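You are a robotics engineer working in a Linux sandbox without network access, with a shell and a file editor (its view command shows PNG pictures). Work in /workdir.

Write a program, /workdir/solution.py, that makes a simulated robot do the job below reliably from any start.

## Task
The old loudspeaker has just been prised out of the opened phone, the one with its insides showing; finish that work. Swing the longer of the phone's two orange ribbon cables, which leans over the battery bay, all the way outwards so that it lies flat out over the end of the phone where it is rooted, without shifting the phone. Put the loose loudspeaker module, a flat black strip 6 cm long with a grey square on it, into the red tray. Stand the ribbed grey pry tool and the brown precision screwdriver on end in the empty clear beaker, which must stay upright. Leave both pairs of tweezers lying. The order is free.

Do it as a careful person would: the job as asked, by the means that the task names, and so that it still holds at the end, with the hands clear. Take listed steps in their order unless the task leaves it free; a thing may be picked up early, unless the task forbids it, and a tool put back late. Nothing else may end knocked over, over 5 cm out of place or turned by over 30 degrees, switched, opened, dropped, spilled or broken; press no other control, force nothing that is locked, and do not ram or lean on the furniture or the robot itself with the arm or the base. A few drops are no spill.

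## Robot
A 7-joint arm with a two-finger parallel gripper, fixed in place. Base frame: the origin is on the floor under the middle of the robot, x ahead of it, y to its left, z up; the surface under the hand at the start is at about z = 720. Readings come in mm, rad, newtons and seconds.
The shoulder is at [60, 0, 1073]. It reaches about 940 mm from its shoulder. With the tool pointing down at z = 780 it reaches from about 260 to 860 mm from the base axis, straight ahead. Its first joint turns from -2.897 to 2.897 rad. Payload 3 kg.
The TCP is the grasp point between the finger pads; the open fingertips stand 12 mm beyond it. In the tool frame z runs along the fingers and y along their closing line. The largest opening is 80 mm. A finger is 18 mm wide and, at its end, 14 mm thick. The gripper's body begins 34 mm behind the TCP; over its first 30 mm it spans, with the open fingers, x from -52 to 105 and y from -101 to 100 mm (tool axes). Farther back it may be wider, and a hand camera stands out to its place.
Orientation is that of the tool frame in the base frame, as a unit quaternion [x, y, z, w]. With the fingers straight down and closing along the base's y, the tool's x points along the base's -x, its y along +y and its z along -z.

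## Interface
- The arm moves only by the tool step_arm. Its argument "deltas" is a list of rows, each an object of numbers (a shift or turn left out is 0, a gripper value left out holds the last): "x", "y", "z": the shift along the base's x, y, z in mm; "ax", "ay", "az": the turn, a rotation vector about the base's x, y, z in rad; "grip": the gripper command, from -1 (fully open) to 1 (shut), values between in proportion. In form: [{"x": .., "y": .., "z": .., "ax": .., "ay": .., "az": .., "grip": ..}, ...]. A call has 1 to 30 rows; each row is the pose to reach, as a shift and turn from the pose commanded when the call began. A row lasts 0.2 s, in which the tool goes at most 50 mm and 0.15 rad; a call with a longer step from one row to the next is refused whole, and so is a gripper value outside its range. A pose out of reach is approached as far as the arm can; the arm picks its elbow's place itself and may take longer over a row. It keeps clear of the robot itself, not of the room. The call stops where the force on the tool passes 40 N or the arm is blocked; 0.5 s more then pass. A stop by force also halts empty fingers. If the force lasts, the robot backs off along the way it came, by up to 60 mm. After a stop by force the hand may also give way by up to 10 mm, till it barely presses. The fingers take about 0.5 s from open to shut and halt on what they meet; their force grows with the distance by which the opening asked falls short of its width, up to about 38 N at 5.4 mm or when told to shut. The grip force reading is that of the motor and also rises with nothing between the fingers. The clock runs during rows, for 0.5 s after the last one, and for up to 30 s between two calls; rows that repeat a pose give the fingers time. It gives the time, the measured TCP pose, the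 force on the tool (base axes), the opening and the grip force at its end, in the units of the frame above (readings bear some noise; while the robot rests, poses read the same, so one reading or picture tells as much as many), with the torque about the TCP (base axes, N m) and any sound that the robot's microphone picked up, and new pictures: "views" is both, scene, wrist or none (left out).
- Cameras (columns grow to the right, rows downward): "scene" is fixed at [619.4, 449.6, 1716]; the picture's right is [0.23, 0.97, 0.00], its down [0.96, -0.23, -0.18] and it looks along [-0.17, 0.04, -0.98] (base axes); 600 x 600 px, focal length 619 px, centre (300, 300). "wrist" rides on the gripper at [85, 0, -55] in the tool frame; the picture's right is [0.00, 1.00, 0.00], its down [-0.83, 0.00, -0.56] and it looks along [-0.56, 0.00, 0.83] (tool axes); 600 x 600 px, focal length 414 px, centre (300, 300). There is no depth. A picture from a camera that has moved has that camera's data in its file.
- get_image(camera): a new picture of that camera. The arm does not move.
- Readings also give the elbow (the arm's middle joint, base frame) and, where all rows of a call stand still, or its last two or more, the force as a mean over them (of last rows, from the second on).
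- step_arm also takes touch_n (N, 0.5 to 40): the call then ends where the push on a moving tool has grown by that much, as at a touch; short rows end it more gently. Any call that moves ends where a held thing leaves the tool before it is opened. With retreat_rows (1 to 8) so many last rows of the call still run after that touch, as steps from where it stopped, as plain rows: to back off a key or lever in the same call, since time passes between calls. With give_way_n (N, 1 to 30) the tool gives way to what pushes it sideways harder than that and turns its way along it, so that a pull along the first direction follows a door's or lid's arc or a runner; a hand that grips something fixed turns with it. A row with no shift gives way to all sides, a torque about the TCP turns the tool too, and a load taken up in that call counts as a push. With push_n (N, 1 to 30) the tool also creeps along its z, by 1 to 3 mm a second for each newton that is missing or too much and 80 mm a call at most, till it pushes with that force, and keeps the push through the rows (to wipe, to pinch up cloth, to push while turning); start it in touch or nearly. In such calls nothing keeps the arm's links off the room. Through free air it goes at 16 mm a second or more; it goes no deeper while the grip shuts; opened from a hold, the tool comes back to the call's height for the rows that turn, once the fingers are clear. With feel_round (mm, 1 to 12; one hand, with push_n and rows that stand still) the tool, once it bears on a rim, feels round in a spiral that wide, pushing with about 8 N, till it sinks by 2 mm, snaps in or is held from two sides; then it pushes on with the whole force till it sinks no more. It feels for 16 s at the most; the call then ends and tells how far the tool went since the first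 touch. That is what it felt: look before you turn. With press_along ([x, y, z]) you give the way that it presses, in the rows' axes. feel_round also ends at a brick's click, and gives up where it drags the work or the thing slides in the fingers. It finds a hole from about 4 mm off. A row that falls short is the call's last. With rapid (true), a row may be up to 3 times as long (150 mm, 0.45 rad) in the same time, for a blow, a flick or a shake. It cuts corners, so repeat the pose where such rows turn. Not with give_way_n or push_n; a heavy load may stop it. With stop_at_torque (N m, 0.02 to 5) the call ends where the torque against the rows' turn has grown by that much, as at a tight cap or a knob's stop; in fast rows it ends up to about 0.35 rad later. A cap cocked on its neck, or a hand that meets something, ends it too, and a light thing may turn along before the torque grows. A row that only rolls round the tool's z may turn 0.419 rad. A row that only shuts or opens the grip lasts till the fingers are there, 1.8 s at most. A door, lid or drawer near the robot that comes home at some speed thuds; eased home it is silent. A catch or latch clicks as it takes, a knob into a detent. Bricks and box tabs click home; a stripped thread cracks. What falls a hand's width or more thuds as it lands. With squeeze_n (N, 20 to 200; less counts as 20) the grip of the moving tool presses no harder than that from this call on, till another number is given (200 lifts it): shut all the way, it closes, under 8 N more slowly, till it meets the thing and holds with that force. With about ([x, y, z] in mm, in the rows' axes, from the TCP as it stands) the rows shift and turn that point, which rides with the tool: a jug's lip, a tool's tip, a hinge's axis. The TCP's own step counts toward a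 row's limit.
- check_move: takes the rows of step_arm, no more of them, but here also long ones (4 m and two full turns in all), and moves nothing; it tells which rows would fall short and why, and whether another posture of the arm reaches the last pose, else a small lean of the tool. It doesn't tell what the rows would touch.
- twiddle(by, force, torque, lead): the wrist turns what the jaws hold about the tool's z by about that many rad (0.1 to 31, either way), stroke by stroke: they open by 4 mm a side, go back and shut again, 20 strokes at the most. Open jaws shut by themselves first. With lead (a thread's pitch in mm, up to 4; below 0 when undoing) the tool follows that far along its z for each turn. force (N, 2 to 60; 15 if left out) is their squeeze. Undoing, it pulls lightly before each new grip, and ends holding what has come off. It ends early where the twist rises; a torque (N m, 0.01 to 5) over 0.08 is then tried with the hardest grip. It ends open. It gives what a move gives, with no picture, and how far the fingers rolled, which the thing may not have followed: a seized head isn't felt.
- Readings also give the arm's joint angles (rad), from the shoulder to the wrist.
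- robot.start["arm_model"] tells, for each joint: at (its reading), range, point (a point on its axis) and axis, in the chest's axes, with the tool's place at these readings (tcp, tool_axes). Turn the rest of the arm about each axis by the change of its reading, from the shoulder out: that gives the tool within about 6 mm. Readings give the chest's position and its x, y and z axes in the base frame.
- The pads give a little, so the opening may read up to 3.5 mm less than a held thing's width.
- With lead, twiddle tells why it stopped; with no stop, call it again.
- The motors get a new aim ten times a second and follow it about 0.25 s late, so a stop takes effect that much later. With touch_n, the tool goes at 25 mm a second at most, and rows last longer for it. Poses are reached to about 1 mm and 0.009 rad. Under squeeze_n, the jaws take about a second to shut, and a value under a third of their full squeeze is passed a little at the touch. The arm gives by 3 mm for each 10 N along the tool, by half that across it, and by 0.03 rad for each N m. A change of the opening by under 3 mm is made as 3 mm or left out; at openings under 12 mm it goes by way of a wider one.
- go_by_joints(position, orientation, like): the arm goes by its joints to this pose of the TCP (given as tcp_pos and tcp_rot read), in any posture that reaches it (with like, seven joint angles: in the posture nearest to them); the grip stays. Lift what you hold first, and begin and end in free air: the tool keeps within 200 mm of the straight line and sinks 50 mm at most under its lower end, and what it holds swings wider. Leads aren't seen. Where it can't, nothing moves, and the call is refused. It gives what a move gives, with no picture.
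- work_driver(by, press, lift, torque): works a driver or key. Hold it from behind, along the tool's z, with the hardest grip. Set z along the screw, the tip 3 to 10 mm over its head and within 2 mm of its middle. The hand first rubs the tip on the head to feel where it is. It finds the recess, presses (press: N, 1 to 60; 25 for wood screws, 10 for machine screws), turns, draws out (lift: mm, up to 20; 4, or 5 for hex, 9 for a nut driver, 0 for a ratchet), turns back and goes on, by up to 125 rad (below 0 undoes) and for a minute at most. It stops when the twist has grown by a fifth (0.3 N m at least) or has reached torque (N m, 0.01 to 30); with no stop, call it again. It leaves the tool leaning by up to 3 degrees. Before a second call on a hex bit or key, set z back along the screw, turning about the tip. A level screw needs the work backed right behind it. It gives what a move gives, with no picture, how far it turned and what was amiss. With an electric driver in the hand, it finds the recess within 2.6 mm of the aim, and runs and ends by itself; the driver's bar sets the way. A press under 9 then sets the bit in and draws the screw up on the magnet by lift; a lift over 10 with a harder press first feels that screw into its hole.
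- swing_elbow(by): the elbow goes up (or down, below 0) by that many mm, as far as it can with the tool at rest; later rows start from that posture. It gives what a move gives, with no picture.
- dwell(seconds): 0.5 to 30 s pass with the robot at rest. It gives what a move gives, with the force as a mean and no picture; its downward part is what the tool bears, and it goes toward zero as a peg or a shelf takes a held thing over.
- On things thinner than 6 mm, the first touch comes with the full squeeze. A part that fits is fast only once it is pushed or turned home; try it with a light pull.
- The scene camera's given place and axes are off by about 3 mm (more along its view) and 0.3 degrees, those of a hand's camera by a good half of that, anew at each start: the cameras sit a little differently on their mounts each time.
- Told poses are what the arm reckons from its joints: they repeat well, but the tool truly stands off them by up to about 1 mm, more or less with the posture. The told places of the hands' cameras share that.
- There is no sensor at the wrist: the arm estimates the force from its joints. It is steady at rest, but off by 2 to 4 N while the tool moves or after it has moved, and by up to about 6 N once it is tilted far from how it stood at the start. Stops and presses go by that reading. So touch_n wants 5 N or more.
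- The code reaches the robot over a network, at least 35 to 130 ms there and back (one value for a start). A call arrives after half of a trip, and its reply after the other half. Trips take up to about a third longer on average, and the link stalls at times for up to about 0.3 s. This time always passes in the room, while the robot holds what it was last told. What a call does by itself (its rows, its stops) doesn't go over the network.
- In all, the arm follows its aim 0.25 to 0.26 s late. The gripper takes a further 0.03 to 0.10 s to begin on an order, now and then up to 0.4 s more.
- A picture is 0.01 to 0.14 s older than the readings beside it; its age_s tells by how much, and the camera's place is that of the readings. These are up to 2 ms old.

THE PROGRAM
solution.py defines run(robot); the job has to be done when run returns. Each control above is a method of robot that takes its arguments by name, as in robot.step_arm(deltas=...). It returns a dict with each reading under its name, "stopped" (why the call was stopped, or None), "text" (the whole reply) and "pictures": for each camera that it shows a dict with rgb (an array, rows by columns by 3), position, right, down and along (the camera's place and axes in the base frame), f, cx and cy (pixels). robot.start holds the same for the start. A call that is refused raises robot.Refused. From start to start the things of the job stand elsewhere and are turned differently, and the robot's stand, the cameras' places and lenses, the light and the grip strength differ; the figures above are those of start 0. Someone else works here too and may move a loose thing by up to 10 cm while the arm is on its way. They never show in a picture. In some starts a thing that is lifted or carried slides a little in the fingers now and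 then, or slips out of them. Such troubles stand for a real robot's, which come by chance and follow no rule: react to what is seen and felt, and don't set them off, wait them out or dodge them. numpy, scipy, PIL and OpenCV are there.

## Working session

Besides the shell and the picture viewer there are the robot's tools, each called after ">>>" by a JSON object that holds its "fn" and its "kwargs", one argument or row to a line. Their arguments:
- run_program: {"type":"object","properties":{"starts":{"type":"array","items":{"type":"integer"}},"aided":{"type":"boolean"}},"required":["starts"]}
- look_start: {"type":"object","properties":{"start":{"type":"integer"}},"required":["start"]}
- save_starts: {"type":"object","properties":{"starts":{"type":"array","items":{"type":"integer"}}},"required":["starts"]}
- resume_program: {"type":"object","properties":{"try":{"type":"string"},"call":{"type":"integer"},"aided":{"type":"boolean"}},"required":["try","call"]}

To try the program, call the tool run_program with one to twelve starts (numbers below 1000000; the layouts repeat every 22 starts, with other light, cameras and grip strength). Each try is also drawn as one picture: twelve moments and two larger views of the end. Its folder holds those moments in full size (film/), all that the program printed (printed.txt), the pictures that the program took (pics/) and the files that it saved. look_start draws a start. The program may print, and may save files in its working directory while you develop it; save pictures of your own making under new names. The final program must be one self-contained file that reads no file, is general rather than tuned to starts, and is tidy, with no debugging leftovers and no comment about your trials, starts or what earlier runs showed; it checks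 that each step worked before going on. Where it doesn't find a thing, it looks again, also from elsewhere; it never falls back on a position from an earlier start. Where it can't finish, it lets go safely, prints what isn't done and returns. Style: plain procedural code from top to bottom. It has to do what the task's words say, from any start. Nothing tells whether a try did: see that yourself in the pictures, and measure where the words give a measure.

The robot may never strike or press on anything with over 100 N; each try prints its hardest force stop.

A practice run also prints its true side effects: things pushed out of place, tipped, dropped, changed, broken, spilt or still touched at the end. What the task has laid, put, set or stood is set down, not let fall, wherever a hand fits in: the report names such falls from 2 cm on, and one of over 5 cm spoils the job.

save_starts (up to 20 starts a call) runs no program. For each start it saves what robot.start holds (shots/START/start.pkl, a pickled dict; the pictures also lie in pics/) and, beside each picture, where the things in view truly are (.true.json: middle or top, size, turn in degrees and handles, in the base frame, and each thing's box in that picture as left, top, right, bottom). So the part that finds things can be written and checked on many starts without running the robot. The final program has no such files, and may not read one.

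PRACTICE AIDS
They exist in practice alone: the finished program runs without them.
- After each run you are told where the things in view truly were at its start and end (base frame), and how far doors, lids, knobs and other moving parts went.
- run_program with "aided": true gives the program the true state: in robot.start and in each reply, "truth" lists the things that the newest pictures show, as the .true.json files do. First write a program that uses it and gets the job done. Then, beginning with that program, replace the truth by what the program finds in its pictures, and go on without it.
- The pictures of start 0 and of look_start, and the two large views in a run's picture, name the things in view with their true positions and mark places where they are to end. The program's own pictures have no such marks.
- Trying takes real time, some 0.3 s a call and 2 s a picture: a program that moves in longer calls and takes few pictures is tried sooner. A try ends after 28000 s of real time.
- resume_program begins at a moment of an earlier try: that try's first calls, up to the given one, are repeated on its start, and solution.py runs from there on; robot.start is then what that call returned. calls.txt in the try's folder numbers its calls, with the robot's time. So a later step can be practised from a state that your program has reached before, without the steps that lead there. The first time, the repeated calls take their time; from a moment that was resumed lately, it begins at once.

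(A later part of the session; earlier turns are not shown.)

```bash
cd /workdir && cat dev/c_see.py dev/d_find.py
```

```text
# ---------------------------------------------------------------- pictures

def project(view, points):
    """Columns and rows at which the view shows points."""
    offset = points - view.position
    depth = np.maximum(offset @ view.along, 1e-3)
    return (view.cx - 0.5 + view.f * (offset @ view.right) / depth,
            view.cy - 0.5 + view.f * (offset @ view.down) / depth)


def blur(image, sigma):
    return cv2.GaussianBlur(image.astype(np.float32), (0, 0), sigma)


def read_picture(job, picture, camera):
    """A picture as colours relative to the wood, with a fourth layer that is 0 where the hand is in the way."""
    view = SimpleNamespace(**{key: np.asarray(picture[key], float)
                              for key in ("position", "right", "down", "along", "f", "cx", "cy")})
    logs = np.log(picture["rgb"].astype(np.float32) + 12)
    colours = np.dstack([logs[..., 1], logs[..., 0] - logs[..., 1], logs[..., 2] - logs[..., 1]])
    light, red, blue = np.moveaxis(blur(colours, 1.2), 2, 0)
    wood = (light > 4.2) & (red > -0.08) & (red < 0.33) & (blue > -0.75) & (blue < -0.17)
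    colours -= np.median(colours[wood], 0) if wood.sum() > 2000 else np.float32([5.2, 0.12, -0.38])
    small = cv2.resize(np.dstack([colours[..., 0] * wood, wood]).astype(np.float32), None, fx=0.2, fy=0.2,
                       interpolation=cv2.INTER_AREA)
    small = blur(small, 7)
    colours[..., 0] -= cv2.resize(small[..., 0] / (small[..., 1] + 0.01), wood.shape[::-1])
    free = np.ones(wood.shape, np.uint8)
    if camera == "wrist":
        view.position = view.position + job.frame @ job.camera_error
        finger = FINGER + [0, job.opening / 2, 0]
        for part in (finger, finger * [1, -1, 1], job.load):
            if len(part):
                outline = np.clip(np.column_stack(project(view, job.place + part @ job.frame.T)), -3000, 3000)
                cv2.fillConvexPoly(free, cv2.convexHull(outline.astype(np.int32)), 0)
        free = cv2.erode(free, np.ones((25, 25), np.uint8))
    view.layers = np.dstack([colours * free[..., None], free]).astype(np.float32)
    return view


def take(job, camera):
    return read_picture(job, job.robot.get_image(camera=camera)["pictures"][camera], camera)


def sample(view, points, layers=None):
    """The view's layers at a table of points."""
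    columns, rows = (np.clip(values, -9, 9999).astype(np.float32) for values in project(view, points))
    return cv2.remap(view.layers if layers is None else layers, columns, rows, cv2.INTER_LINEAR)


def camera_error(job, picture):
    """How far the hand camera sits off its told place (tool frame), judged by the edges of the black pads."""
    view = read_picture(job, picture, "wrist")
    light = blur(np.log(picture["rgb"].mean(2) + 12), 1.0)
    errors = np.array(list(product(np.arange(-7, 7.1, 0.5), repeat=3)))
    shades = []
    for margin in (0.6, -0.6):
        back, tip, root = PAD_FACE[0] + margin, PAD_FACE[1] + margin, PAD_FACE[2] - margin
        rim = np.vstack([np.linspace((9, back, -3), (9, back, 9), 12), np.linspace((9, 1, tip), (9, 8, tip), 6),
                         np.linspace((9, 4, root), (9, 8, root), 4)]) + [0, job.opening / 2, 0]
        rim = np.vstack([rim, rim * [1, -1, 1]])
        shades.append(sample(view, job.place + (rim - errors[:, None]) @ job.frame.T, light))
    scores = np.minimum(shades[0] - shades[1], 0.8).mean(1)
    return errors[scores > 0.96 * scores.max()].mean(0)


def grid(centre, half, scale):
    """A square table of points on the table, its rows along y and its columns along x."""
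    ticks = np.arange(-round(half / scale), round(half / scale) + 1) * scale
    x, y = np.meshgrid(centre[0] + ticks, centre[1] + ticks)
    return np.dstack([x, y, np.full(x.shape, TABLE)])


def is_red(layers):
    return (layers[..., 1] > 0.3) & (layers[..., 2] > 0.1)


def is_clutter(layers):
    """Where something other than wood shows; glare and light shadows count as wood."""
    light, red, blue = layers[..., 0], layers[..., 1], layers[..., 2]
    return (light < -0.55) | (np.abs(red) > 0.2) | (blue < -0.35) | (blue > 0.22 + np.clip(light, 0, 0.12))


def outline(shape):
    """From and to along the shape, from and to across it."""
    bounds = np.array([patch[:4] for patch in shape.patches], float)
    return bounds[:, 0].min(), bounds[:, 1].max(), bounds[:, 2].min(), bounds[:, 3].max()


def stencil(view, shape, u, v, scale):
    """At a table of the shape's own coordinates: how it looks on wood, the weight and the number of the part."""
    margin = 1.5 * shape.scale + 2.5
    paint, weight = np.zeros(u.shape + (3,)), np.zeros(u.shape)
    start, end = outline(shape)[:2]
    parts = np.select([u < start, u > end], [0, 1], 2 + (u > 0) + 2 * (v > 0))
    for number, (u0, u1, v0, v1, colour) in enumerate(shape.patches):
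        along, across = np.minimum(u - u0, u1 - u), np.minimum(v - v0, v1 - v)
        cover = np.clip(along / scale + 0.5, 0, 1) * np.clip(across / scale + 0.5, 0, 1)
        paint += cover[..., None] * (colour - paint)
        weight = np.maximum(weight, np.clip((np.minimum(along, across) + margin) / scale, 0, 1))
        parts[cover >= 0.5] = 6 + number
    softness = 0.7 * (view.position[2] - TABLE) / view.f
    return blur(paint * EMPHASIS, max(0.3, softness / scale)), weight.astype(np.float32), parts


def colours_at(view, shape, points):
    """The colours that a shape is matched with at a table of points, and how well each is seen."""
    layers = sample(view, points + UP * shape.height)
    if shape is TRAY:
        foot = sample(view, points + UP * 0.4 * shape.height)
        colours = (is_red(layers) & (is_red(foot) | (foot[..., 3] < 0.5)))[..., None] * RED
    else:
        colours = np.clip(layers[..., :3], [-1.3, -0.35, -0.2], [0.15, 0.3, 0.5])
        if shape is not PHONE:                    # the tray's floor counts as wood
            colours *= ~is_red(layers)[..., None]
        if shape is DRIVER:                       # steel tools beside it must not count against it
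            colours *= ~((layers[..., :1] > -0.5) & (layers[..., 2:3] > 0.27))
    return (colours * EMPHASIS).astype(np.float32), 0.3 + 0.7 * layers[..., 3]


def guesses(view, shape, centre, half, count):
    """The places and headings within a square of the table at which the shape's stencil matches best."""
    own = grid((0, 0), np.hypot(*outline(shape)[1::2]) + 12, shape.scale)
    paint, weight, _ = stencil(view, shape, own[..., 0], own[..., 1], shape.scale)
    rim = len(weight) // 2
    points = grid(centre, half + rim * shape.scale, shape.scale)
    colours, seen = colours_at(view, shape, points)
    size = [fft.next_fast_len(len(points), True)] * 2
    spectra = fft.rfft2(np.stack([*np.moveaxis(colours, 2, 0), (colours ** 2).sum(2), seen]), size)
    points = points[rim:-rim, rim:-rim]
    best, best_heading = np.zeros(points.shape[:2]), np.zeros(points.shape[:2])
    for heading in np.arange(0, 2 * np.pi, np.pi / 32):
        spin = cv2.getRotationMatrix2D((rim, rim), -np.degrees(heading), 1)
        turned, mask = (cv2.warpAffine(image, spin, weight.shape) for image in (paint, weight))
        kernel = np.stack([*np.moveaxis(turned, 2, 0), np.ones_like(mask), (turned ** 2).sum(2)]) * mask
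        terms = spectra * fft.rfft2(kernel, size).conj()
        shared, total = fft.irfft2([terms[:3].sum(0), terms[3:].sum(0)], size)[:, :len(best), :len(best)]
        best_heading[shared > best * total] = heading
        best = np.maximum(best, shared / total)
    best *= blur(~is_clutter(sample(view, points)) | is_red(sample(view, points)), 45 / shape.scale) > 0.3
    found = []
    for _ in range(count):
        at = np.unravel_index(best.argmax(), best.shape)
        found.append(SimpleNamespace(place=points[at], heading=best_heading[at]))
        best[np.linalg.norm(points - points[at], axis=2) < 30] = 0
    return found


def refine(view, shape, guess):
    """The best match near a guess, with a score up to 1 that needs every part of the shape to look right."""
    scale, (u0, u1, v0, v1) = shape.scale / 2.5, outline(shape)
    u, v = np.meshgrid(np.arange(u0 - 10, u1 + 10, scale), np.arange(v0 - 10, v1 + 10, scale))
    paint, weight, parts = stencil(view, shape, u, v, scale)
    own = np.dstack([u, v, 0 * u])

    def placed(change):
        return guess.place + [change[0], change[1], 0], guess.heading + change[2] / u1

    def shown(change):
        place, heading = placed(change)
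        return colours_at(view, shape, place + own @ turn(UP * heading).T)

    def likeness(change):
        colours, seen = shown(change)
        total = (weight * ((colours ** 2).sum(2) + seen * (paint ** 2).sum(2))).sum()
        return 2 * (weight * (colours * paint).sum(2)).sum() / total

    simplex = np.vstack([np.zeros(3), shape.scale * np.eye(3)])
    change = optimize.minimize(lambda values: -likeness(values), simplex[0], method="Nelder-Mead",
                               options=dict(initial_simplex=simplex, xatol=0.15, maxfev=150)).x
    colours, seen = shown(change)
    masks = [mask for mask in ((parts == k) & (weight > 0.5) & (seen > 0.9) for k in range(parts.max() + 1)) if mask.any()]
    pattern = 0.0
    if len(masks) > 0.6 * parts.max():
        got, wanted = (np.array([image[mask].mean(0) for mask in masks]) for image in (colours, paint))
        got, wanted = got - got.mean(0), wanted - wanted.mean(0)
        pattern = max(0.0, 2 * (got * wanted).sum() / (got ** 2 + wanted ** 2).sum())
    place, heading = placed(change)
    return SimpleNamespace(place=place, heading=heading, score=likeness(change) * pattern ** 2)


def profile(shape, spacing):
    """Places along a round tool, with its radius and colour there."""
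    u = np.arange(*outline(shape)[:2], spacing)
    radius, paint = np.zeros(len(u)), np.zeros((len(u), 3))
    for u0, u1, _, v1, colour in shape.patches:
        radius[(u >= u0) & (u < u1)], paint[(u >= u0) & (u < u1)] = v1, colour
    return u, radius, paint * EMPHASIS


def trace(view, shape, thing):
    """A round tool's place and heading, made exact by its two long edges and by the bands around it."""
    if shape not in (DRIVER, PRY):
        return thing
    u, radius, paint = profile(shape, 0.5)

    def slopes(place, heading, ticks, rise, sigma, order):
        own = np.stack(np.broadcast_arrays(*ticks, shape.middle + rise), -1)
        layers = sample(view, place + own @ turn(UP * heading).T)
        seen = ndimage.minimum_filter(layers[..., 3], 9)[..., None] > 0.99
        return ndimage.gaussian_filter(layers[..., :3] * EMPHASIS, sigma + (0,), order + (0,)) * seen

    across = slopes(thing.place, thing.heading, (u[:, None], np.arange(-80, 81) / 4), 0.0, (4, 1.5), (0, 1))
    edges = np.sqrt(np.linalg.norm(across, axis=2))
    lines = np.array(list(product(np.arange(-7, 7.1, 0.25), np.arange(-0.1, 0.101, 0.004))))
    axes = lines[:, :1] + lines[:, 1:] * u
    left, right = (edges[np.arange(len(u)), np.rint(80 + 4 * (axes + side)).astype(int).clip(0, 160)]
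                   for side in (radius, -radius))
    offset, slope = lines[np.sqrt(left * right).sum(1).argmax()]
    place, heading = thing.place + offset * level(thing.heading + np.pi / 2), thing.heading + slope
    shifts = np.arange(-8, 8.1, 0.25)
    bands = slopes(place, heading, (u[:, None] + shifts, 0.0), 0.9 * radius[:, None], (2, 0), (1, 0))
    wanted = ndimage.gaussian_filter1d(paint, 2, axis=0, order=1)
    shift = shifts[(bands * wanted[:, None]).sum((0, 2)).argmax()]
    return SimpleNamespace(place=place + shift * level(heading), heading=heading, score=thing.score)


def search(view, shape, centre, half, count=1):
    """The likeliest places for a thing within a square of the table, best first."""
    if shape is BEAKER:
        return search_beaker(view, centre, half, count)
    found = []
    for guess in guesses(view, shape, centre, half, 1 if shape is TRAY else 2 + int(half / 80)):
        both_ways = [refine(view, shape, guess)]
        if shape is PRY:
            both_ways.append(refine(view, shape, SimpleNamespace(place=guess.place - 23 * level(guess.heading),
                                                                 heading=guess.heading + np.pi)))
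        found.append(max(both_ways, key=lambda thing: thing.score))
    return sorted(found, key=lambda thing: -thing.score)[:count]


def beaker_scores(view, places, gap):
    """How well the faint edges of the beaker's foot and rim show, for each of the places."""
    ring = np.column_stack([np.cos(np.arange(48) * np.pi / 24), np.sin(np.arange(48) * np.pi / 24), np.zeros(48)])
    eye = view.position
    smooth = blur(view.layers, max(0.6, 0.4 * gap * view.f / (eye[2] - TABLE)))
    light = np.where(is_clutter(smooth) | (smooth[..., 3] < 0.99), np.nan, smooth[..., 0]).astype(np.float32)
    shades, tints = [], []
    for side in (-gap, gap):
        offsets = np.vstack([ring * (BEAKER_FOOT + side), ring * (BEAKER_RADIUS + 0.8 * side) + UP * BEAKER_HEIGHT])
        points = places[:, None] + offsets
        rays = (points - eye)[..., :2] / (eye[2] - points[..., 2:])
        spans = [np.linalg.norm(eye[:2] + rays * (eye[2] - TABLE - share * BEAKER_HEIGHT) - places[:, None, :2], axis=2)
                 - BEAKER_FOOT - share * (BEAKER_RADIUS - BEAKER_FOOT) for share in (0, 0.25, 0.5, 0.75, 1)]
        tints.append((np.min(spans, 0) < 0) & (np.max(spans, 0) > 0))
        shades.append(np.where(sample(view, points)[..., 3] > 0.99, sample(view, points, light), np.nan))
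    expected = tints[1].astype(float) - tints[0]
    step = np.nan_to_num(np.clip((shades[0] - shades[1]) / 0.08, -1, 1))
    return (expected * step).sum(1) / np.maximum(np.abs(expected).sum(1), 48)


def search_beaker(view, centre, half, count=1):
    """The likeliest places for the beaker, best first."""
    points = grid(centre, half, 3.5)
    layers = sample(view, points)
    places = points[blur(~is_clutter(layers) * layers[..., 3], 7) > 0.4]
    if not len(places):
        return [SimpleNamespace(place=np.array(centre), heading=0.0, score=0.0)]
    scores = np.hstack([beaker_scores(view, places[k:k + 5000], 3.0) for k in range(0, len(places), 5000)])
    nudges = np.array([(a, b, 0) for a, b in product(np.arange(-3, 3.1, 0.5), repeat=2)])
    found = []
    for _ in range(count):
        guess = places[scores.argmax()]
        fine = beaker_scores(view, guess + nudges, 2.5)
        close = fine >= fine.max() - 0.03
        found.append(SimpleNamespace(place=guess + nudges[close].mean(0), heading=0.0, score=fine.max()))
        scores[np.linalg.norm(places - guess, axis=1) < 50] = -1
    return sorted(found, key=lambda beaker: -beaker.score)


def walls_show(view, beaker):
    """From beside the beaker: how clearly both its walls show about where they should be, up to 1."""
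    places = grid(beaker.place, 8, 0.5).reshape(-1, 1, 3)
    heights = np.arange(12, BEAKER_HEIGHT - 2, 2.0)[:, None]
    radii = np.interp(heights, (0, BEAKER_HEIGHT), (BEAKER_FOOT, BEAKER_RADIUS))
    x, y, _ = np.moveaxis(view.position - places, 2, 0)
    smooth = blur(view.layers, 1.5)
    scores = []
    for side in (-1, 1):
        angle = np.arctan2(y, x) + side * np.arccos(np.minimum(BEAKER_RADIUS / np.hypot(x, y), 1))
        outward = np.dstack([np.cos(angle), np.sin(angle), 0 * angle])
        inner, outer = (sample(view, places + outward * (radii + gap) + UP * heights, smooth) for gap in (-1.2, 1.2))
        seen = (inner[..., 3] > 0.99) & (outer[..., 3] > 0.99) & (outer[..., 0] > -0.7)
        step = np.clip((outer[..., 0] - inner[..., 0]) / 0.06, -1, 1)
        scores.append((step * seen).sum(1) / np.maximum(seen.sum(1), 15))
    return np.minimum(*scores).max()


def standing(view, shape, beaker):
    """The best match for a tool on end in the beaker: points along its axis, and how clearly it shows."""
    u, radius, paint = profile(shape, 4.0)
    feet = grid(beaker.place, 35, 5.0).reshape(-1, 3)
    feet = feet[np.linalg.norm(feet - beaker.place, axis=1) < 34] + BEAKER_FLOOR * UP
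    rests = np.array([beaker.place + reach * level(angle) + 108 * UP
                      for reach, angle in product((26, 33), np.arange(0, 2 * np.pi, 0.07))])
    ways = (rests[:, None] - feet).reshape(-1, 1, 3)
    ways /= np.linalg.norm(ways, axis=2, keepdims=True)
    axes = np.tile(feet, (len(rests), 1))[:, None] + ways * (outline(shape)[1] - u[:, None])
    sights = (axes - view.position) / np.linalg.norm(axes - view.position, axis=2, keepdims=True)
    sides = np.cross(ways, sights)
    sideways = np.linalg.norm(sides, axis=2, keepdims=True) + 1e-6
    smooth = blur(view.layers[..., :3] * EMPHASIS, 1.5)
    middle = sample(view, axes, smooth)
    fitting = np.exp(-((middle - paint) ** 2 * [0.7, 3, 5]).sum(2))
    left, right = (np.linalg.norm(sample(view, axes + sides / sideways * way * 0.6 * radius[:, None], smooth)
                                  - sample(view, axes + sides / sideways * way * (radius[:, None] + 2), smooth), axis=2)
                   for way in (1, -1))
    evidence = fitting * np.minimum(np.minimum(left, right) / 0.4, 1) * np.minimum(sideways[..., 0] / 0.3, 1)
    scores = evidence[:, radius > 3].mean(1)
    return SimpleNamespace(axis=axes[scores.argmax()], score=scores.max())


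# ---------------------------------------------------------------- finding things

def look(job, target, height, facing=None):
    """Takes a picture of the target with the hand camera; False if the arm can't get there."""
    pose = look_from(job, target, height, facing)
    if pose:
        travel(job, *pose)
        job.view = take(job, "wrist")
    return bool(pose)


def inspect(job, shape, target):
    """Looks down on the target with the hand camera; the thing, if it shows near there."""
    target = np.array([target[0], target[1], TABLE])
    for _ in range(2):
        if not look(job, target, 360 if shape is TRAY else 250):
            return None
        thing = search(job.view, shape, target, 130)[0]
        miss = np.linalg.norm(thing.place - target)
        if thing.score < 0.6 * shape.least or miss < 45:
            break
        target = thing.place
    return trace(job.view, shape, thing) if thing.score >= shape.least * (0.7 if miss < 6 else 1) else None


def places_to_look(job, shape, hint):
    """Where the thing should be, then where the scene camera suggests, then all over the bench."""
    if hint is not None:
        yield hint
    for guess in search(job.scene, shape, job.middle, BENCH, 3):
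        if guess.score > 0.35 * shape.least:
            yield guess.place
    spots = grid(job.middle, BENCH, 20.0)
    wood = blur(~is_clutter(sample(job.scene, spots)), 3) > 0.35
    spots = spots[wood & (np.linalg.norm((spots - job.shoulder)[..., :2], axis=2) < 820)]
    while len(spots):
        near = np.linalg.norm(spots[:, None] - spots, axis=2) < 150
        best = near.sum(1).argmax()
        if near[best].sum() < 20:
            return
        yield spots[best]
        spots = spots[~near[best]]


def locate(job, shape, hint=None):
    for target in places_to_look(job, shape, hint):
        thing = inspect(job, shape, target)
        if thing:
            if shape is not TRAY and outside(TRAY, job.tray, thing.place) < 0:
                thing.place = thing.place + TRAY_FLOOR * UP
            return thing
    raise RuntimeError(f"the {shape.name} is nowhere to be seen")


def own_coordinates(thing, points):
    return (points - thing.place) @ turn(UP * thing.heading)


def outside(shape, thing, points):
    """How far points lie outside the thing's outline, seen from above."""
    u0, u1, v0, v1 = outline(shape)
    own = own_coordinates(thing, points)
    return np.maximum(np.maximum(u0 - own[..., 0], own[..., 0] - u1), np.maximum(v0 - own[..., 1], own[..., 1] - v1))


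def chart(mask, points):
    """A map of the distance from the marked ones among a grid's points."""
    scale = points[0, 1, 0] - points[0, 0, 0]
    field = ndimage.distance_transform_edt(~mask) - ndimage.distance_transform_edt(mask)
    return SimpleNamespace(corner=points[0, 0, :2], scale=scale, field=scale * field if mask.any() else field + 999)


def distance_on(plan, points):
    cells = np.rint((points[..., :2] - plan.corner) / plan.scale).astype(int).clip(0, len(plan.field) - 1)
    return plan.field[cells[..., 1], cells[..., 0]]


def chart_bulky(job):
    """Whatever is broader than a phone, or out of sight, is taken to stand high, except past a bare edge of the bench."""
    points = grid(job.middle, BENCH + 100, 2.5)

    def grown(mask, by):
        return chart(mask, points).field < by

    levels = []
    unknown = (outside(TRAY, job.tray, points) > 15) & (outside(PHONE, job.phone, points) > 15)
    for height in (BULKY_HEIGHT / 2, BULKY_HEIGHT):
        layers = sample(job.scene, points + height * UP)
        mask = (is_clutter(layers) | (layers[..., 3] < 0.9)) & unknown
        mask = grown(grown(blur(mask, 0.8) > 0.45, 15), -15)
        holes = ndimage.label(~mask)[0]
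        levels.append(mask | (np.bincount(holes.ravel())[holes] < 800))
    mask = levels[0] & levels[1]
    pieces = ndimage.label(~mask)[0]
    bench = pieces == 1 + np.bincount(pieces.ravel())[1:].argmax()
    hull = cv2.fillConvexPoly(np.zeros(mask.shape, np.uint8), cv2.convexHull(np.argwhere(bench)[:, ::-1].astype(np.int32)), 1)
    past_edge = chart(bench, points).field < np.clip(chart(hull > 0, points).field, 0, 200) + 15
    mask &= ~(past_edge & (layers[..., 3] > 0.9) & ~grown(hull > 0, -15))
    return chart(grown(grown(mask, -25), 27) & grown(grown(mask, -44), 75), points)


def chart_flat(job, shape, thing):
    """Everything that lies about the thing, from the hand camera where it has a good view."""
    points = grid(thing.place, 390, 1.5)
    near, far = sample(job.view, points + 3 * UP), sample(job.scene, points + 3 * UP)
    close = (near[..., 3] > 0.99) & (np.linalg.norm((points - job.view.position)[..., :2], axis=2) < 240)
    layers = np.where(close[..., None], near, far)
    mask = blur(is_clutter(layers) | (layers[..., 3] < 0.99), 0.8) > 0.45
    light = blur(job.view.layers[..., 0], 0.7)
    specks = cv2.morphologyEx(light, cv2.MORPH_BLACKHAT, np.ones((27, 27), np.uint8)) > 0.56
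    specks = sample(job.view, points + UP, cv2.dilate(specks.astype(np.float32), np.ones((5, 5), np.uint8))) > 0.5
    away = (outside(shape, thing, points) > 4) & (outside(TRAY, job.tray, points) > 0)
    return chart((mask | ndimage.binary_dilation(specks & close & ~mask & away)) & away, points)


def survey(job):
    """Draws the arm back and charts the beaker, the tray and whatever else stands high."""
    outward = bearing(job.middle - job.shoulder)
    travel(job, job.shoulder + 330 * level(outward) - 60 * UP, hand_axes(outward))
    job.scene = take(job, "scene")
    job.scene.position = job.scene.position + job.scene_shift
    job.tray = search(job.scene, TRAY, job.middle, BENCH)[0]
    seen = search(job.scene, BEAKER, job.middle, BENCH)[0]
    if job.beaker is None or np.linalg.norm(seen.place - job.beaker.place) > 6:
        job.beaker = locate(job, BEAKER, seen.place)
        shift = job.beaker.place - seen.place
        if np.linalg.norm(shift) < 16:            # the scene camera sits a little off its told place
            job.scene_shift = job.scene_shift + shift
            job.scene.position = job.scene.position + shift
            job.tray.place = job.tray.place + shift
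    if job.tray.score < TRAY.least:
        job.tray = locate(job, TRAY)
    job.phone = search(job.scene, PHONE, job.middle, BENCH)[0]
    job.bulky = chart_bulky(job)
```

```bash
cd /workdir && cat dev/e_plan.py
```

```text
# ---------------------------------------------------------------- choosing poses

def gaps(job, points):
    """How far points are from the beaker, the tray, bulky things, those if very tall, and flat things."""
    height = points[..., 2] - TABLE
    radius = np.linalg.norm((points - job.beaker.place)[..., :2], axis=-1)
    wall = np.interp(height, (0, BEAKER_HEIGHT), (BEAKER_FOOT, BEAKER_RADIUS)) - 2
    bulky = distance_on(job.bulky, points)
    sideways = (np.maximum(radius - BEAKER_RADIUS, wall - radius), np.abs(outside(TRAY, job.tray, points) + 4) - 4,
                bulky, bulky, distance_on(job.flat, points))
    tops = (BEAKER_HEIGHT, TRAY_HEIGHT, BULKY_HEIGHT, 160, 9)
    return np.stack([np.where((side > 0) & (height > top), np.hypot(side, height - top), np.maximum(side, height - top))
                     for side, top in zip(sideways, tops)], -1)


def crowding(least_gaps):
    """The cost of coming that near to each kind of thing."""
    return (np.maximum(0, [10, 8, 7, 0, 2] - least_gaps) ** 2 * [0.15, 0.12, 0.08, 0.0002, 0.15]).sum(-1)


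def cheapest(job, options, load_margin=0.0):
    """Of options with poses, an opening and a cost, the best that the arm reaches with hand, load and forearm clear.

    Places that were tried before cost more, so that a step that failed is done differently the next time.
    """
    repeats = (np.linalg.norm(np.array([option.poses[0][0] for option in options])[:, None] - job.tried, axis=2) < 7).sum(1)
    for option, count in zip(options, repeats):
        option.cost += 2.0 * count
    options = sorted(options, key=lambda option: option.cost)
    best, best_cost = None, 15.0 + 2.0 * repeats.max()
    for first in range(0, len(options), 150):
        batch = [option for option in options[first:first + 150] if option.cost < best_cost]
        if not batch:
            break
        places, frames = (np.array([[pose[k] for pose in option.poses] for option in batch]) for k in (0, 1))
        to_base = np.swapaxes(frames, 2, 3)
        hands = np.array([hand_shape(option.opening) for option in batch])
        least = gaps(job, places[:, :, None] + hands[:, None] @ to_base).min((1, 2))
        if len(job.load):
            least = np.minimum(least, gaps(job, places[:, :1, None] + job.load @ to_base[:, :1]).min((1, 2)) - load_margin)
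        over_table = (places[:, :, None] + HAND_BODY @ to_base)[..., 2].min((1, 2)) - TABLE
        costs = [option.cost for option in batch] + crowding(least) + 0.3 * np.maximum(0, 8 - over_table) ** 2
        hopeful = np.flatnonzero(costs < best_cost)
        if not len(hopeful):
            continue
        joints, reached = postures(job, places[hopeful].reshape(-1, 3), frames[hopeful].reshape(-1, 3, 3))
        elbow, wrist, flange = np.moveaxis(forward(job, joints)[2][:, (3, 5, 6)], 1, 0)
        arm = np.stack([flange] + [wrist + (elbow - wrist) * share for share in (0, 0.15, 0.3, 0.5)], 1)
        arm = (arm[:, :, None] + 65 * np.vstack([np.eye(3), -np.eye(3)])).reshape(len(hopeful), -1, 3)
        leaps = np.abs(np.diff(joints.reshape(len(hopeful), -1, 7), axis=1)).max((1, 2), initial=0)
        costs = (costs[hopeful] + crowding(gaps(job, arm).min(1) - [10, 10, 10, 10, 20])
                 + 99 * (~reached.reshape(len(hopeful), -1).all(1) | (leaps > 3.0)))
        if costs.min() < best_cost:
            best, best_cost = batch[hopeful[costs.argmin()]], costs.min()
            best.total, best.least = best_cost, least[hopeful[costs.argmin()]]
    check(best, "there is no room for the hand")
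    job.tried = np.vstack([job.tried, best.poses[0][0]])
    return best


def choose_ceiling(job, place, frame):
    """The least height at which the held thing can be carried to a pose."""
    points = np.vstack([hand_shape(job.opening), job.load])
    for ceiling in (TABLE + 35, TABLE + 70):
        way = route(job, place, frame, ceiling)[0]
        least = gaps(job, np.array([pose[0] + points @ pose[1].T for pose in way])).min(1)
        if (least.min(0) > (40, 25, 25, min(0, least[0, 3] - 15), 15)).all():
            return ceiling
    return CEILING


def carried(pose, thing, to):
    """The pose after moving along with a thing from one place and heading to another."""
    spin = turn(UP * (to.heading - thing.heading))
    return to.place + spin @ (pose[0] - thing.place), spin @ pose[1]


def grasp_pose(spot, frame, opening, height):
    """The pose with the fingertips on the table in which the pads meet a thing of that height at the spot."""
    lowest = (hand_shape(opening)[:2 * len(FINGER)] @ frame[2]).min()
    pad = PAD @ frame.T
    miss = np.abs(pad[:, 2] - lowest - height)
    contact = pad[miss < miss.min() + 0.7].mean(0)
    return spot - [contact[0], contact[1], lowest], frame


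def speaker_grasps(thing):
    """Ways to take the loudspeaker by its edges; only a nearly upright hand fits into the tray."""
    options = []
    for quarter, skew, lean in product(range(4), (0, -0.12, 0.12, -0.25, 0.25), np.arange(-0.87, 0.6, 0.087)):
        if quarter % 2 and skew:
            continue
        width, holds = (59.0, (0,)) if quarter % 2 else (SPEAKER.width, SPEAKER.holds)
        opening = width + 14 + 25 * abs(skew)
        frame = hand_axes(thing.heading + quarter * np.pi / 2 + skew, lean)
        place = grasp_pose(thing.place, frame, opening, SPEAKER.middle)[0]
        options += [SimpleNamespace(poses=[(place + hold * level(thing.heading), frame)], opening=opening, width=width,
                                    cost=0.03 * abs(hold) + 2 * abs(lean) + 4 * abs(skew) + quarter % 2,
                                    final=abs(lean) < 0.36) for hold in holds]
    return options


def tool_grasps(shape, thing, draw=0.0):
    """Ways to take a tool, then drawing it back; only a slanting hold near its top can stand it in the beaker."""
    along = level(thing.heading)
    options = []
    for side, lean, roll in product((0, np.pi), np.arange(-0.87, 0.6, 0.087), np.arange(-5, 6) * 0.047):
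        opening = shape.width + max(7.5, 13 - 50 * abs(roll))
        bite = shape.middle - (opening / 2 + 14) * abs(roll)
        if bite < 1.2:
            continue
        frame = hand_axes(thing.heading + side, lean, roll)
        place = grasp_pose(thing.place, frame, opening, shape.middle)[0]
        forwards = np.arcsin(frame[:, 2] @ along)
        for hold in shape.holds:
            final = hold <= shape.top and forwards > 0.5 and bite > 4
            cost = 0.4 * (shape.middle - bite) + (3 * abs(forwards - 0.76) + 0.05 * (hold - shape.holds[0]) if final
                                     else abs(lean) + 0.01 * abs(hold + 15))
            poses = [(place + hold * along, frame)]
            if draw:
                poses.append((place + (hold - draw) * along + (1 + 15 * abs(roll)) * UP,
                              hand_axes(thing.heading + side, lean, 1.6 * roll)))
            options.append(SimpleNamespace(poses=poses, opening=opening, width=shape.width, cost=cost, final=final))
    return options


def grasps(job, shape, thing):
    """Ways to take a thing; the pry tool is drawn out from under whatever lies on its blade."""
    if shape is SPEAKER:
        return speaker_grasps(thing)
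    blade = thing.place + np.outer((55, 65, 75), level(thing.heading))
    return tool_grasps(shape, thing, 24.0 if shape is PRY and distance_on(job.flat, blade).min() < 14 else 0.0)


def choose_free_spot(job, shape, thing, grasp):
    """A pose that lays the held thing on bare wood, where a final grasp has room."""
    spots = grid(thing.place, 330, 15.0).reshape(-1, 3)
    spots = spots[(distance_on(job.flat, spots) > 12) & (gaps(job, spots)[:, 0] > 40) & (outside(TRAY, job.tray, spots) > 40)]
    u0, u1, v0, v1 = outline(shape)
    footprint = block((u0, u1), (v0, v1), (0, 0), 5)
    regrasp = min(grasps(job, shape, thing), key=lambda option: (not option.final, option.cost)).poses[0]
    options = []
    for twist in np.arange(-np.pi, np.pi, np.pi / 12):
        room = distance_on(job.flat, spots[:, None] + footprint @ turn(UP * (thing.heading + twist)).T).min(1)
        costs = 0.012 * np.maximum(0, 26 - room) ** 2 + 0.004 * np.linalg.norm(spots - thing.place, axis=1) + 0.3 * abs(twist)
        for k in np.flatnonzero(room > 4):
            to = SimpleNamespace(place=spots[k], heading=thing.heading + twist)
            options.append(SimpleNamespace(poses=[carried(grasp.poses[0], thing, to), carried(regrasp, thing, to)],
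                                           opening=grasp.width + 14, cost=costs[k], place=to.place))
    check(options, "there is no free spot on the table")
    return cheapest(job, options)


def choose_spot_in_tray(job, thing, grasp):
    """A pose that lays the held loudspeaker on the tray's floor."""
    options = []
    for along, across, twist in product((0, -25, 25, -55, 55), (0, -25, 25, -50, 50), np.arange(0, 2 * np.pi, np.pi / 12)):
        spot = job.tray.place + turn(UP * job.tray.heading) @ [along, across, TRAY_FLOOR]
        place, frame = carried(grasp.poses[0], thing, SimpleNamespace(place=spot, heading=job.tray.heading + twist))
        aside = np.linalg.norm(turn_between(job.frame, frame))
        for tilt in (0, 0.15, 0.3):
            tilted = turn(np.cross(level(bearing(spot - job.shoulder)), UP) * tilt) @ frame
            lowest = (np.vstack([job.load, hand_shape(grasp.width)]) @ tilted[2]).min()
            options.append(SimpleNamespace(poses=[(np.array([*place[:2], spot[2] - lowest]), tilted)], place=spot,
                                           opening=grasp.width + 12,
                                           cost=0.006 * np.hypot(along, across) + 0.1 * aside + 10 * tilt))
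    return cheapest(job, options, load_margin=10.0)


def choose_spot_in_beaker(job, foot, down):
    """A pose that holds the tool on end in the beaker, leaning a little away from the hand.

    The tool's lower end and its direction are given in the tool frame.
    """
    taken = job.beaker.place + np.vstack([np.zeros((0, 3)), *job.stood.values()])
    across = UP - down[2] * down
    across /= np.linalg.norm(across)
    own = np.column_stack([down, across, np.cross(down, across)])
    options = []
    for heading, tilt in product(np.arange(0, 2 * np.pi, np.pi / 12), (0.08, 0.16, 0.24)):
        ahead = level(heading)
        left = np.cross(UP, ahead)
        frame = turn(left * tilt) @ np.column_stack([-UP, ahead, -left]) @ own.T
        aside = np.linalg.norm(turn_between(job.frame, frame))
        for back, side, drop in product((4, 11, 18), (0, -15, 15) if len(taken) else (0,), (0, 4, 8, 11, 14, 17, 24)):
            spot = job.beaker.place - back * ahead + side * left + (BEAKER_FLOOR + drop) * UP
            shaft = spot + np.outer((0, 40, 80, 120), ahead * tilt)
            near = np.linalg.norm((taken[:, None] - shaft)[..., :2], axis=2).min(initial=99)
            cost = 0.4 * drop + 0.02 * back + 0.1 * aside + 0.03 * max(0, 17 - near) ** 2
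            poses = [(at - frame @ foot, frame) for at in (spot, np.array([*spot[:2], CEILING + 20]))]
            options.append(SimpleNamespace(poses=poses, cost=cost, drop=drop, opening=20.0))
    return cheapest(job, options, load_margin=5.0)


def cable_point(phone, angle, radius):
    """A point of the straight cable when it stands at that angle from lying flat outwards."""
    own = np.stack([np.cos(angle), 0.15 + 0.12 * np.cos(angle), np.sin(angle)], -1) * np.expand_dims(radius, -1)
    return phone.place + (HINGE + own) @ turn(UP * phone.heading).T


def sweep_pose(phone, degrees, radius, lean, roll, spin, last_spin):
    """The pose of the shut fingers at a point of the sweep. They start out slanting and end upright."""
    share = np.clip((150 - degrees) / 75, 0, 1)
    frame = (hand_axes(phone.heading + np.pi, -lean * (1 - share), roll * (1 - share))
             @ turn(UP * (spin + (last_spin - spin) * share)))
    return cable_point(phone, np.radians(degrees), radius) - 12 * frame[:, 2], frame


def choose_sweep(job, phone):
    """Poses that slip the fingertips under the cable's free end, swing it over and smooth it down."""
    arc = [(165, 102), (162, 89)] + [(a, np.interp(a, (0, 30, 90, 160), (46, 55, 72, 76))) for a in range(160, 0, -6)]
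    arc.append((1, 46))
    options = []
    for lean, roll, spin, extra in product((0.7, 0.58, 0.46, 0.34), (0, -0.2, 0.2, -0.4, 0.4), (0, -0.4, 0.4, -0.8, 0.8),
                                           (0, -0.5, 0.5, -1.0, 1.0)):
        hand = lean, roll, spin, spin + extra
        options.append(SimpleNamespace(poses=[sweep_pose(phone, *arc[k], *hand) for k in (0, 2, 5, 9, 14, 22, -1)],
                                       cost=10 * (0.7 - lean) + 4 * abs(roll) + 2.5 * abs(spin) + 0.5 * abs(extra),
                                       opening=0.0, hand=hand))
    hand = cheapest(job, options).hand
    return [sweep_pose(phone, *station, *hand) for station in arc]
```

```bash
cd /workdir && cat dev/f_steps.py; cat dev/y_debug.py dev/x_drop.py
```

```text
# ---------------------------------------------------------------- the steps

def confirm(job, shape, thing):
    """The thing as the hand camera sees it from close by, which must be where it was."""
    job.view = take(job, "wrist")
    seen = trace(job.view, shape, refine(job.view, shape, thing))
    check(seen.score > 0.6 * shape.least and np.linalg.norm(seen.place - thing.place) < 7
          and abs(seen.heading - thing.heading) < 0.08, f"the {shape.name} is not where it was")
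    return seen


def swing_cable(job, shape):
    job.phone = locate(job, shape, job.phone.place)
    job.flat = chart_flat(job, shape, job.phone)
    poses = choose_sweep(job, job.phone)
    travel(job, poses[0][0] + 60 * UP, poses[0][1], opening=0.0)
    confirm(job, shape, job.phone)
    check(move(job, *poses[0], pace=8.0), "the fingers did not get to the cable")
    way = path(poses, 8.0)
    check(follow(job, way[:-4]), "the fingers were stopped on their way round")
    follow(job, path(way[-5:], 1.5), touch_n=6)
    move(job, job.place + 40 * UP, pace=10.0)


def cable_angle(job, shape):
    """The angle in degrees by which the long cable stands up from lying flat outwards.

    It is judged from the side, and from other sides if glare hides its colour.
    """
    angles, radii = np.meshgrid(np.arange(-14, 171, 1.0), np.arange(30, 86, 2.0), indexing="ij")
    for aside in (-1.57, 1.57, -2.2, 0.95):
        if look(job, cable_point(job.phone, 0.0, 30.0), 230, facing=job.phone.heading + aside):
            phone = search(job.view, shape, job.phone.place, 130)[0]
            layers = sample(job.view, cable_point(phone, np.radians(angles), radii))
            orange = ((layers[..., 1] > 0.2) & (layers[..., 2] < 0.05)).mean(1)
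            if phone.score > 0.4 * shape.least and orange.max() > 0.6:
                job.phone = phone
                return angles[orange > orange.max() - 0.1, 0].mean()
    raise RuntimeError("the cable does not show stretched out")


def check_cable(job, shape):
    check(cable_angle(job, shape) < 7, "the cable does not lie flat")


def pick_up(job, shape, thing, grasp):
    """Takes the thing and lifts it a little; returns it and the grasp as they were just before."""
    travel(job, grasp.poses[0][0] + 60 * UP, grasp.poses[0][1], grasp.opening)
    seen = confirm(job, shape, thing)
    grasp.poses = [carried(pose, thing, seen) for pose in grasp.poses]
    place, frame = grasp.poses[0]
    move(job, place + 60 * UP, frame)
    check(lower(job, place, 4.0) < min(2.5 + 4 * job.attempt, 13), "the fingers met something above the table")
    move(job, job.place + 0.5 * UP)
    grip(job, 0.0)
    check(abs(job.opening - grasp.width + 1.0) < 4.5, f"the fingers did not close on the {shape.name}")
    if grasp.final and shape is not SPEAKER:      # a long tool may have been slid along between the open fingers
        seen = confirm(job, shape, seen)
    u0, u1, v0, v1 = outline(shape)
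    body = block((u0, u1), (v0, v1), (0, 2 * shape.middle), 8) @ turn(UP * seen.heading).T
    job.load, job.width = (seen.place + body - job.place) @ job.frame, job.opening
    grasp.poses[0] = job.place, job.frame
    for place, frame in grasp.poses[1:]:
        check(move(job, place, frame, pace=4.0), f"the {shape.name} is caught")
    job.origin = job.place, job.frame
    move(job, job.place + 25 * UP, pace=6.0)
    return seen


def let_go(job, opening):
    """Opens the fingers and lifts the hand straight off."""
    job.load, job.width = np.zeros((0, 3)), 0.0
    grip(job, opening)
    move(job, job.place + 30 * UP, pace=6.0)


def lay_down(job, place, frame, ceiling=CEILING):
    travel(job, place + 30 * UP, frame, ceiling=ceiling)
    check(lower(job, place, 8.0) < 8, "something is in the way where it was to be laid")
    move(job, job.place + 1.2 * UP)
    let_go(job, job.width + 13)


def fetch(job, shape):
    """Gets the thing into a final grasp, by way of a free spot on the table if it lies awkwardly."""
    for detour in (3.0, 7.0, 9.0):
        thing = locate(job, shape, job.hints.pop(shape.name, None))
        job.flat = chart_flat(job, shape, thing)
        options = grasps(job, shape, thing)
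        for option in options:
            option.cost += 0 if option.final else detour
        grasp = cheapest(job, options)
        thing = pick_up(job, shape, thing, grasp)
        if grasp.final:
            return thing, grasp
        spot = choose_free_spot(job, shape, thing, grasp)
        lay_down(job, *spot.poses[0], choose_ceiling(job, *spot.poses[0]))
        job.hints[shape.name] = spot.place
    raise RuntimeError(f"no good hold on the {shape.name}")


def stow_speaker(job, shape):
    job.tray = locate(job, TRAY, job.tray.place)
    job.set_down = False
    thing, grasp = fetch(job, shape)
    job.flat = NOTHING
    lay_down(job, *choose_spot_in_tray(job, thing, grasp).poses[0])
    job.set_down = True


def check_speaker(job, shape):
    check(job.set_down, f"the {shape.name} has not been set down")
    job.tray = locate(job, TRAY, job.tray.place)
    seen = search(job.view, shape, job.tray.place, 110)[0]
    check(seen.score > shape.least and outside(TRAY, job.tray, seen.place) < -10, f"the {shape.name} is not in the tray")


def stand_tool(job, shape):
    thing, grasp = fetch(job, shape)
    place, frame = grasp.poses[0]
    down = level(thing.heading) @ frame
    foot = (thing.place + shape.middle * UP - place) @ frame + outline(shape)[1] * down
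    job.flat = NOTHING
    spot = choose_spot_in_beaker(job, foot, down)
    place, frame = spot.poses[0]
    travel(job, place + 45 * UP, frame)
    shown = walls_show(take(job, "wrist"), job.beaker) > 0.3
    if not shown and np.linalg.norm(job.beaker.place - job.doubted) > 6:
        job.doubted = job.beaker.place
        raise RuntimeError("the beaker does not show around the tool")
    check(lower(job, place, 0.0 if spot.drop else 6.0) < 20 - spot.drop, f"the {shape.name} does not go down into the beaker")
    let_go(job, spot.opening)


def check_tool(job, shape):
    """Looks into the beaker, from above and if need be from three sides."""
    job.stood.pop(shape.name, None)
    job.beaker = locate(job, BEAKER, job.beaker.place)
    seen = standing(job.view, shape, job.beaker)
    for facing in (np.pi, np.pi / 2, 0.0):
        if seen.score < STANDING and look(job, job.beaker.place + 50 * UP, 220, facing=facing):
            seen = standing(job.view, shape, job.beaker)
    check(seen.score >= STANDING, f"the {shape.name} does not stand in the beaker")
    job.stood[shape.name] = seen.axis - job.beaker.place


def put_back(job):
    lay_down(job, *job.origin)


def free_hand(job):
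    """Sets down what is still held right where the hand is, and opens the fingers."""
    if job.width:
        job.width = 0.0
        lower(job, np.array([*job.place[:2], TABLE + 12]), 0.0)
    let_go(job, min(max(job.opening + 6, 22.0), 80.0))


def succeeds(job, action, *arguments):
    """Runs an action, and tells its trouble if there is any."""
    try:
        action(job, *arguments)
    except (RuntimeError, job.robot.Refused) as trouble:
        print(f"{action.__name__}: {trouble}")
        return False
    return True


def accomplish(job, shape, step, verify):
    """Tries a step until its result is seen to hold."""
    for job.attempt in range(6):
        if succeeds(job, survey) and not succeeds(job, step, shape):
            if job.opening < job.width - 4:
                job.width = 0.0
            if not (job.width and succeeds(job, put_back)):
                succeeds(job, free_hand)
        if job.phone and succeeds(job, verify, shape):
            return True
    return False


def run(robot):
    model = {key: np.array(value, float) for key, value in robot.start["arm_model"].items()}
    chest = np.array(robot.start["chest position"], float)
    camera = robot.start["pictures"]["scene"]
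    eye, sight = np.array(camera["position"], float), np.array(camera["along"], float)
    job = SimpleNamespace(robot=robot, model=model, chest=chest, shoulder=chest + model["point"][1],
                          middle=eye + sight * (TABLE - eye[2]) / sight[2], scene_shift=np.zeros(3),
                          camera_error=np.zeros(3), beaker=None, phone=None, load=np.zeros((0, 3)), width=0.0,
                          hints={}, stood={}, tried=np.zeros((0, 3)), doubted=np.zeros(3), set_down=False)
    note(job, robot.start)
    job.camera_error = camera_error(job, robot.start["pictures"]["wrist"])
    steps = (("lay the ribbon cable out flat", PHONE, swing_cable, check_cable),
             ("put the loudspeaker into the tray", SPEAKER, stow_speaker, check_speaker),
             ("stand the screwdriver in the beaker", DRIVER, stand_tool, check_tool),
             ("stand the pry tool in the beaker", PRY, stand_tool, check_tool))
    for _, shape, step, verify in steps:
        accomplish(job, shape, step, verify)
    undone = [title for title, shape, step, verify in steps
              if not (job.phone and succeeds(job, verify, shape) or accomplish(job, shape, step, verify))]
    move(job, raised(job, job.place, job.frame))
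    print("Not done: " + "; ".join(undone) if undone else "All done.")


# ---- development logging (never part of the final program)
import pickle as _pk, time as _tm, traceback as _tb
np.set_printoptions(precision=1, suppress=True, linewidth=200)
_log = open("log.txt", "w"); _J = [None]; _views = []
_NAMES = {"opened phone": "wide orange flat cable", "loudspeaker": "old loudspeaker module", "screwdriver": "precision screwdriver",
          "pry tool": "ribbed pry tool", "beaker": "clear water beaker", "red tray": "red job tray"}
def _say(*a):
    print("%5.0f" % (_J[0].reply["clock"] if _J[0] else 0), *a, file=_log, flush=True)
def _wrap(name, after):
    f = globals()[name]
    def g(*a, **k):
        try:
            r = f(*a, **k)
        except RuntimeError as e:
            _say("  !", name, e); raise
        try: after(r, *a, **k)
        except Exception: _say(_tb.format_exc())
        return r
    globals()[name] = g
_note = note
def note(job, reply):
    _J[0] = job; _note(job, reply)
    if reply.get("stopped") and "as much as was asked" not in reply["stopped"]: _say("  STOP", reply["stopped"][:150], job.place, job.opening, reply["ft_force"])
_last = {}
def take(job, camera):
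    r = job.robot.get_image(camera=camera); pic = r["pictures"][camera]
    job.truth = {t["name"]: t for t in r.get("truth") or []}
    for n in _NAMES.values():
        if n in job.truth:
            t = job.truth[n]; now = (t["centre"], t.get("yaw"), t.get("tilt"), t.get("now"))
            if n in _last and (np.abs(np.subtract(now[0], _last[n][0])).max() > 2.5): _say("    truth", n, now, t.get("foot_top_z"))
            if n not in _last or np.abs(np.subtract(now[0], _last[n][0])).max() > 2.5: _last[n] = now
    view = read_picture(job, pic, camera)
    view.number = len(_views)
    _views.append(dict(camera=camera, pic=pic, truth=r.get("truth"), place=job.place, frame=job.frame, opening=job.opening, load=job.load, camera_error=job.camera_error, clock=job.reply["clock"]))
    return view
def _err(job, shape, thing):
    t = job.truth.get(_NAMES[shape.name])
    if not t or shape is PHONE: return ""
    c = np.array(t["centre"]) - (5 * level(np.radians(t["yaw"] + 180)) if shape is DRIVER else 0)
    return "err %s" % own_coordinates(thing, c)[:2]
def _search(r, view, shape, centre, half, count=1):
    _say("  search", shape.name, "v%d" % view.number, "scene" if half > 400 else "wrist", " ".join("%.2f" % t.score for t in r), r[0].place[:2], "%.0f" % np.degrees(r[0].heading), _err(_J[0], shape, r[0]))
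_wrap("search", _search)
_wrap("confirm", lambda r, job, shape, thing: _say("  confirm", shape.name, "v%d %.2f" % (job.view.number, r.score), own_coordinates(thing, r.place)[:2], "%.3f" % (r.heading - thing.heading), _err(job, shape, r)))
_wrap("cheapest", lambda r, job, *a, **k: _say("  plan %.1f" % r.total, np.minimum(r.least, 99), "z", np.round(r.poses[0][1][:, 2] * 100).astype(int), "roll %.2f" % r.poses[0][1][2, 1], r.poses[0][0],
      {k: np.round(np.array(v, float), 2).tolist() for k, v in vars(r).items() if k in ("final", "drop", "hand", "opening")}))
_wrap("lower", lambda r, job, place, beyond: _say("  lower %.1f" % r, "touch" if job.reply["stopped"] else "free", job.reply["ft_force"]))
_wrap("grip", lambda r, job, opening: _say("  grip", opening, "->", job.opening, job.reply["grasp_force"]))
_wrap("cable_angle", lambda r, job, shape: _say("  cable %.1f" % r, "v%d" % (len(_views) - 1), job.truth.get("wide orange flat cable", {}).get("now")))
_wrap("standing", lambda r, view, shape, beaker: _say("  standing", shape.name, "v%d %.2f" % (view.number, r.score), (r.axis[-1] - beaker.place)[:2], (r.axis[0] - beaker.place)[:2]))
_wrap("walls_show", lambda r, view, beaker: _say("  walls v%d %.2f" % (view.number, r)))
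def _ceil(r, job, place, frame):
    pts = np.vstack([hand_shape(job.opening), job.load]); out = []
    for c in (35, 70):
        least = gaps(job, np.array([p[0] + pts @ p[1].T for p in route(job, place, frame, TABLE + c)[0]])).min(1)
        out += [least.min(0).round(), "(%.0f)" % least[0, 3]]
    _say("  ceiling %d" % (r - TABLE), *out)
_wrap("choose_ceiling", _ceil)
for _n in ("survey", "swing_cable", "stow_speaker", "stand_tool", "put_back", "free_hand", "check_cable", "check_speaker", "check_tool"):
    _wrap(_n, lambda r, *a, _n=_n: _say(_n, "done", "cpu %.0f" % _tm.process_time()))
    globals()[_n].__name__ = _n
_run = run
def run(robot):
    g = robot.go_by_joints
    def gj(**k):
        _say("  go_by_joints", _J[0].joints, np.array(k["like"]), _J[0].place, np.array(k["position"])); return g(**k)
    try: robot.go_by_joints = gj
    except Exception: pass
    try: _run(robot)
    finally:
        for v in _views:
            v["pic"] = dict(v["pic"]); v["pic"]["png"] = cv2.imencode(".png", v["pic"].pop("rgb"))[1]
        _pk.dump(_views, open("views.pkl", "wb"))


# ---- practice only: lets the held thing go at random moments
_follow = follow
_drop = SimpleNamespace(rng=None, left={}, rows=None, held=False)
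def follow(job, poses, opening=None, **options):
    d = _drop
    if d.rng is None: d.rng = np.random.default_rng(int(job.robot.start["pictures"]["scene"]["rgb"].sum()) + DROP_SEED)
    if not job.width: d.held = False
    elif not d.held:
        d.held = True; key = round(np.ptp(job.load, axis=0).max() / 45) if False else len(job.load)
        d.left.setdefault(key, 2)
        d.rows = None
        if d.left[key] and d.rng.random() < 0.6:
            d.left[key] -= 1; d.rows = int(d.rng.integers(8, 32))
    if job.width and d.rows is not None:
        if d.rows < len(poses) and d.rows < 25 and not options:
            k = d.rows; d.rows = None; rows = []
            for i, (place, frame) in enumerate(poses[:k + 3]):
                rows.append(dict(zip(("x", "y", "z", "ax", "ay", "az"), map(float, [*(place - job.place), *turn_between(job.frame, frame)]))))
                if i >= k: rows[-1]["grip"] = float(1 - (job.width + 8) / 40)
            note(job, job.robot.step_arm(deltas=rows))
            note(job, job.robot.step_arm(deltas=[{"grip": 1.0}] * 2))
            _say("  DROP at", job.place, job.opening)
            check(job.opening > job.width - 4, "it slipped out of the fingers")
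            return _follow(job, poses[k + 3:], opening, **options)
        d.rows = max(0, d.rows - len(poses))
    return _follow(job, poses, opening, **options)
DROP_SEED = 0
```

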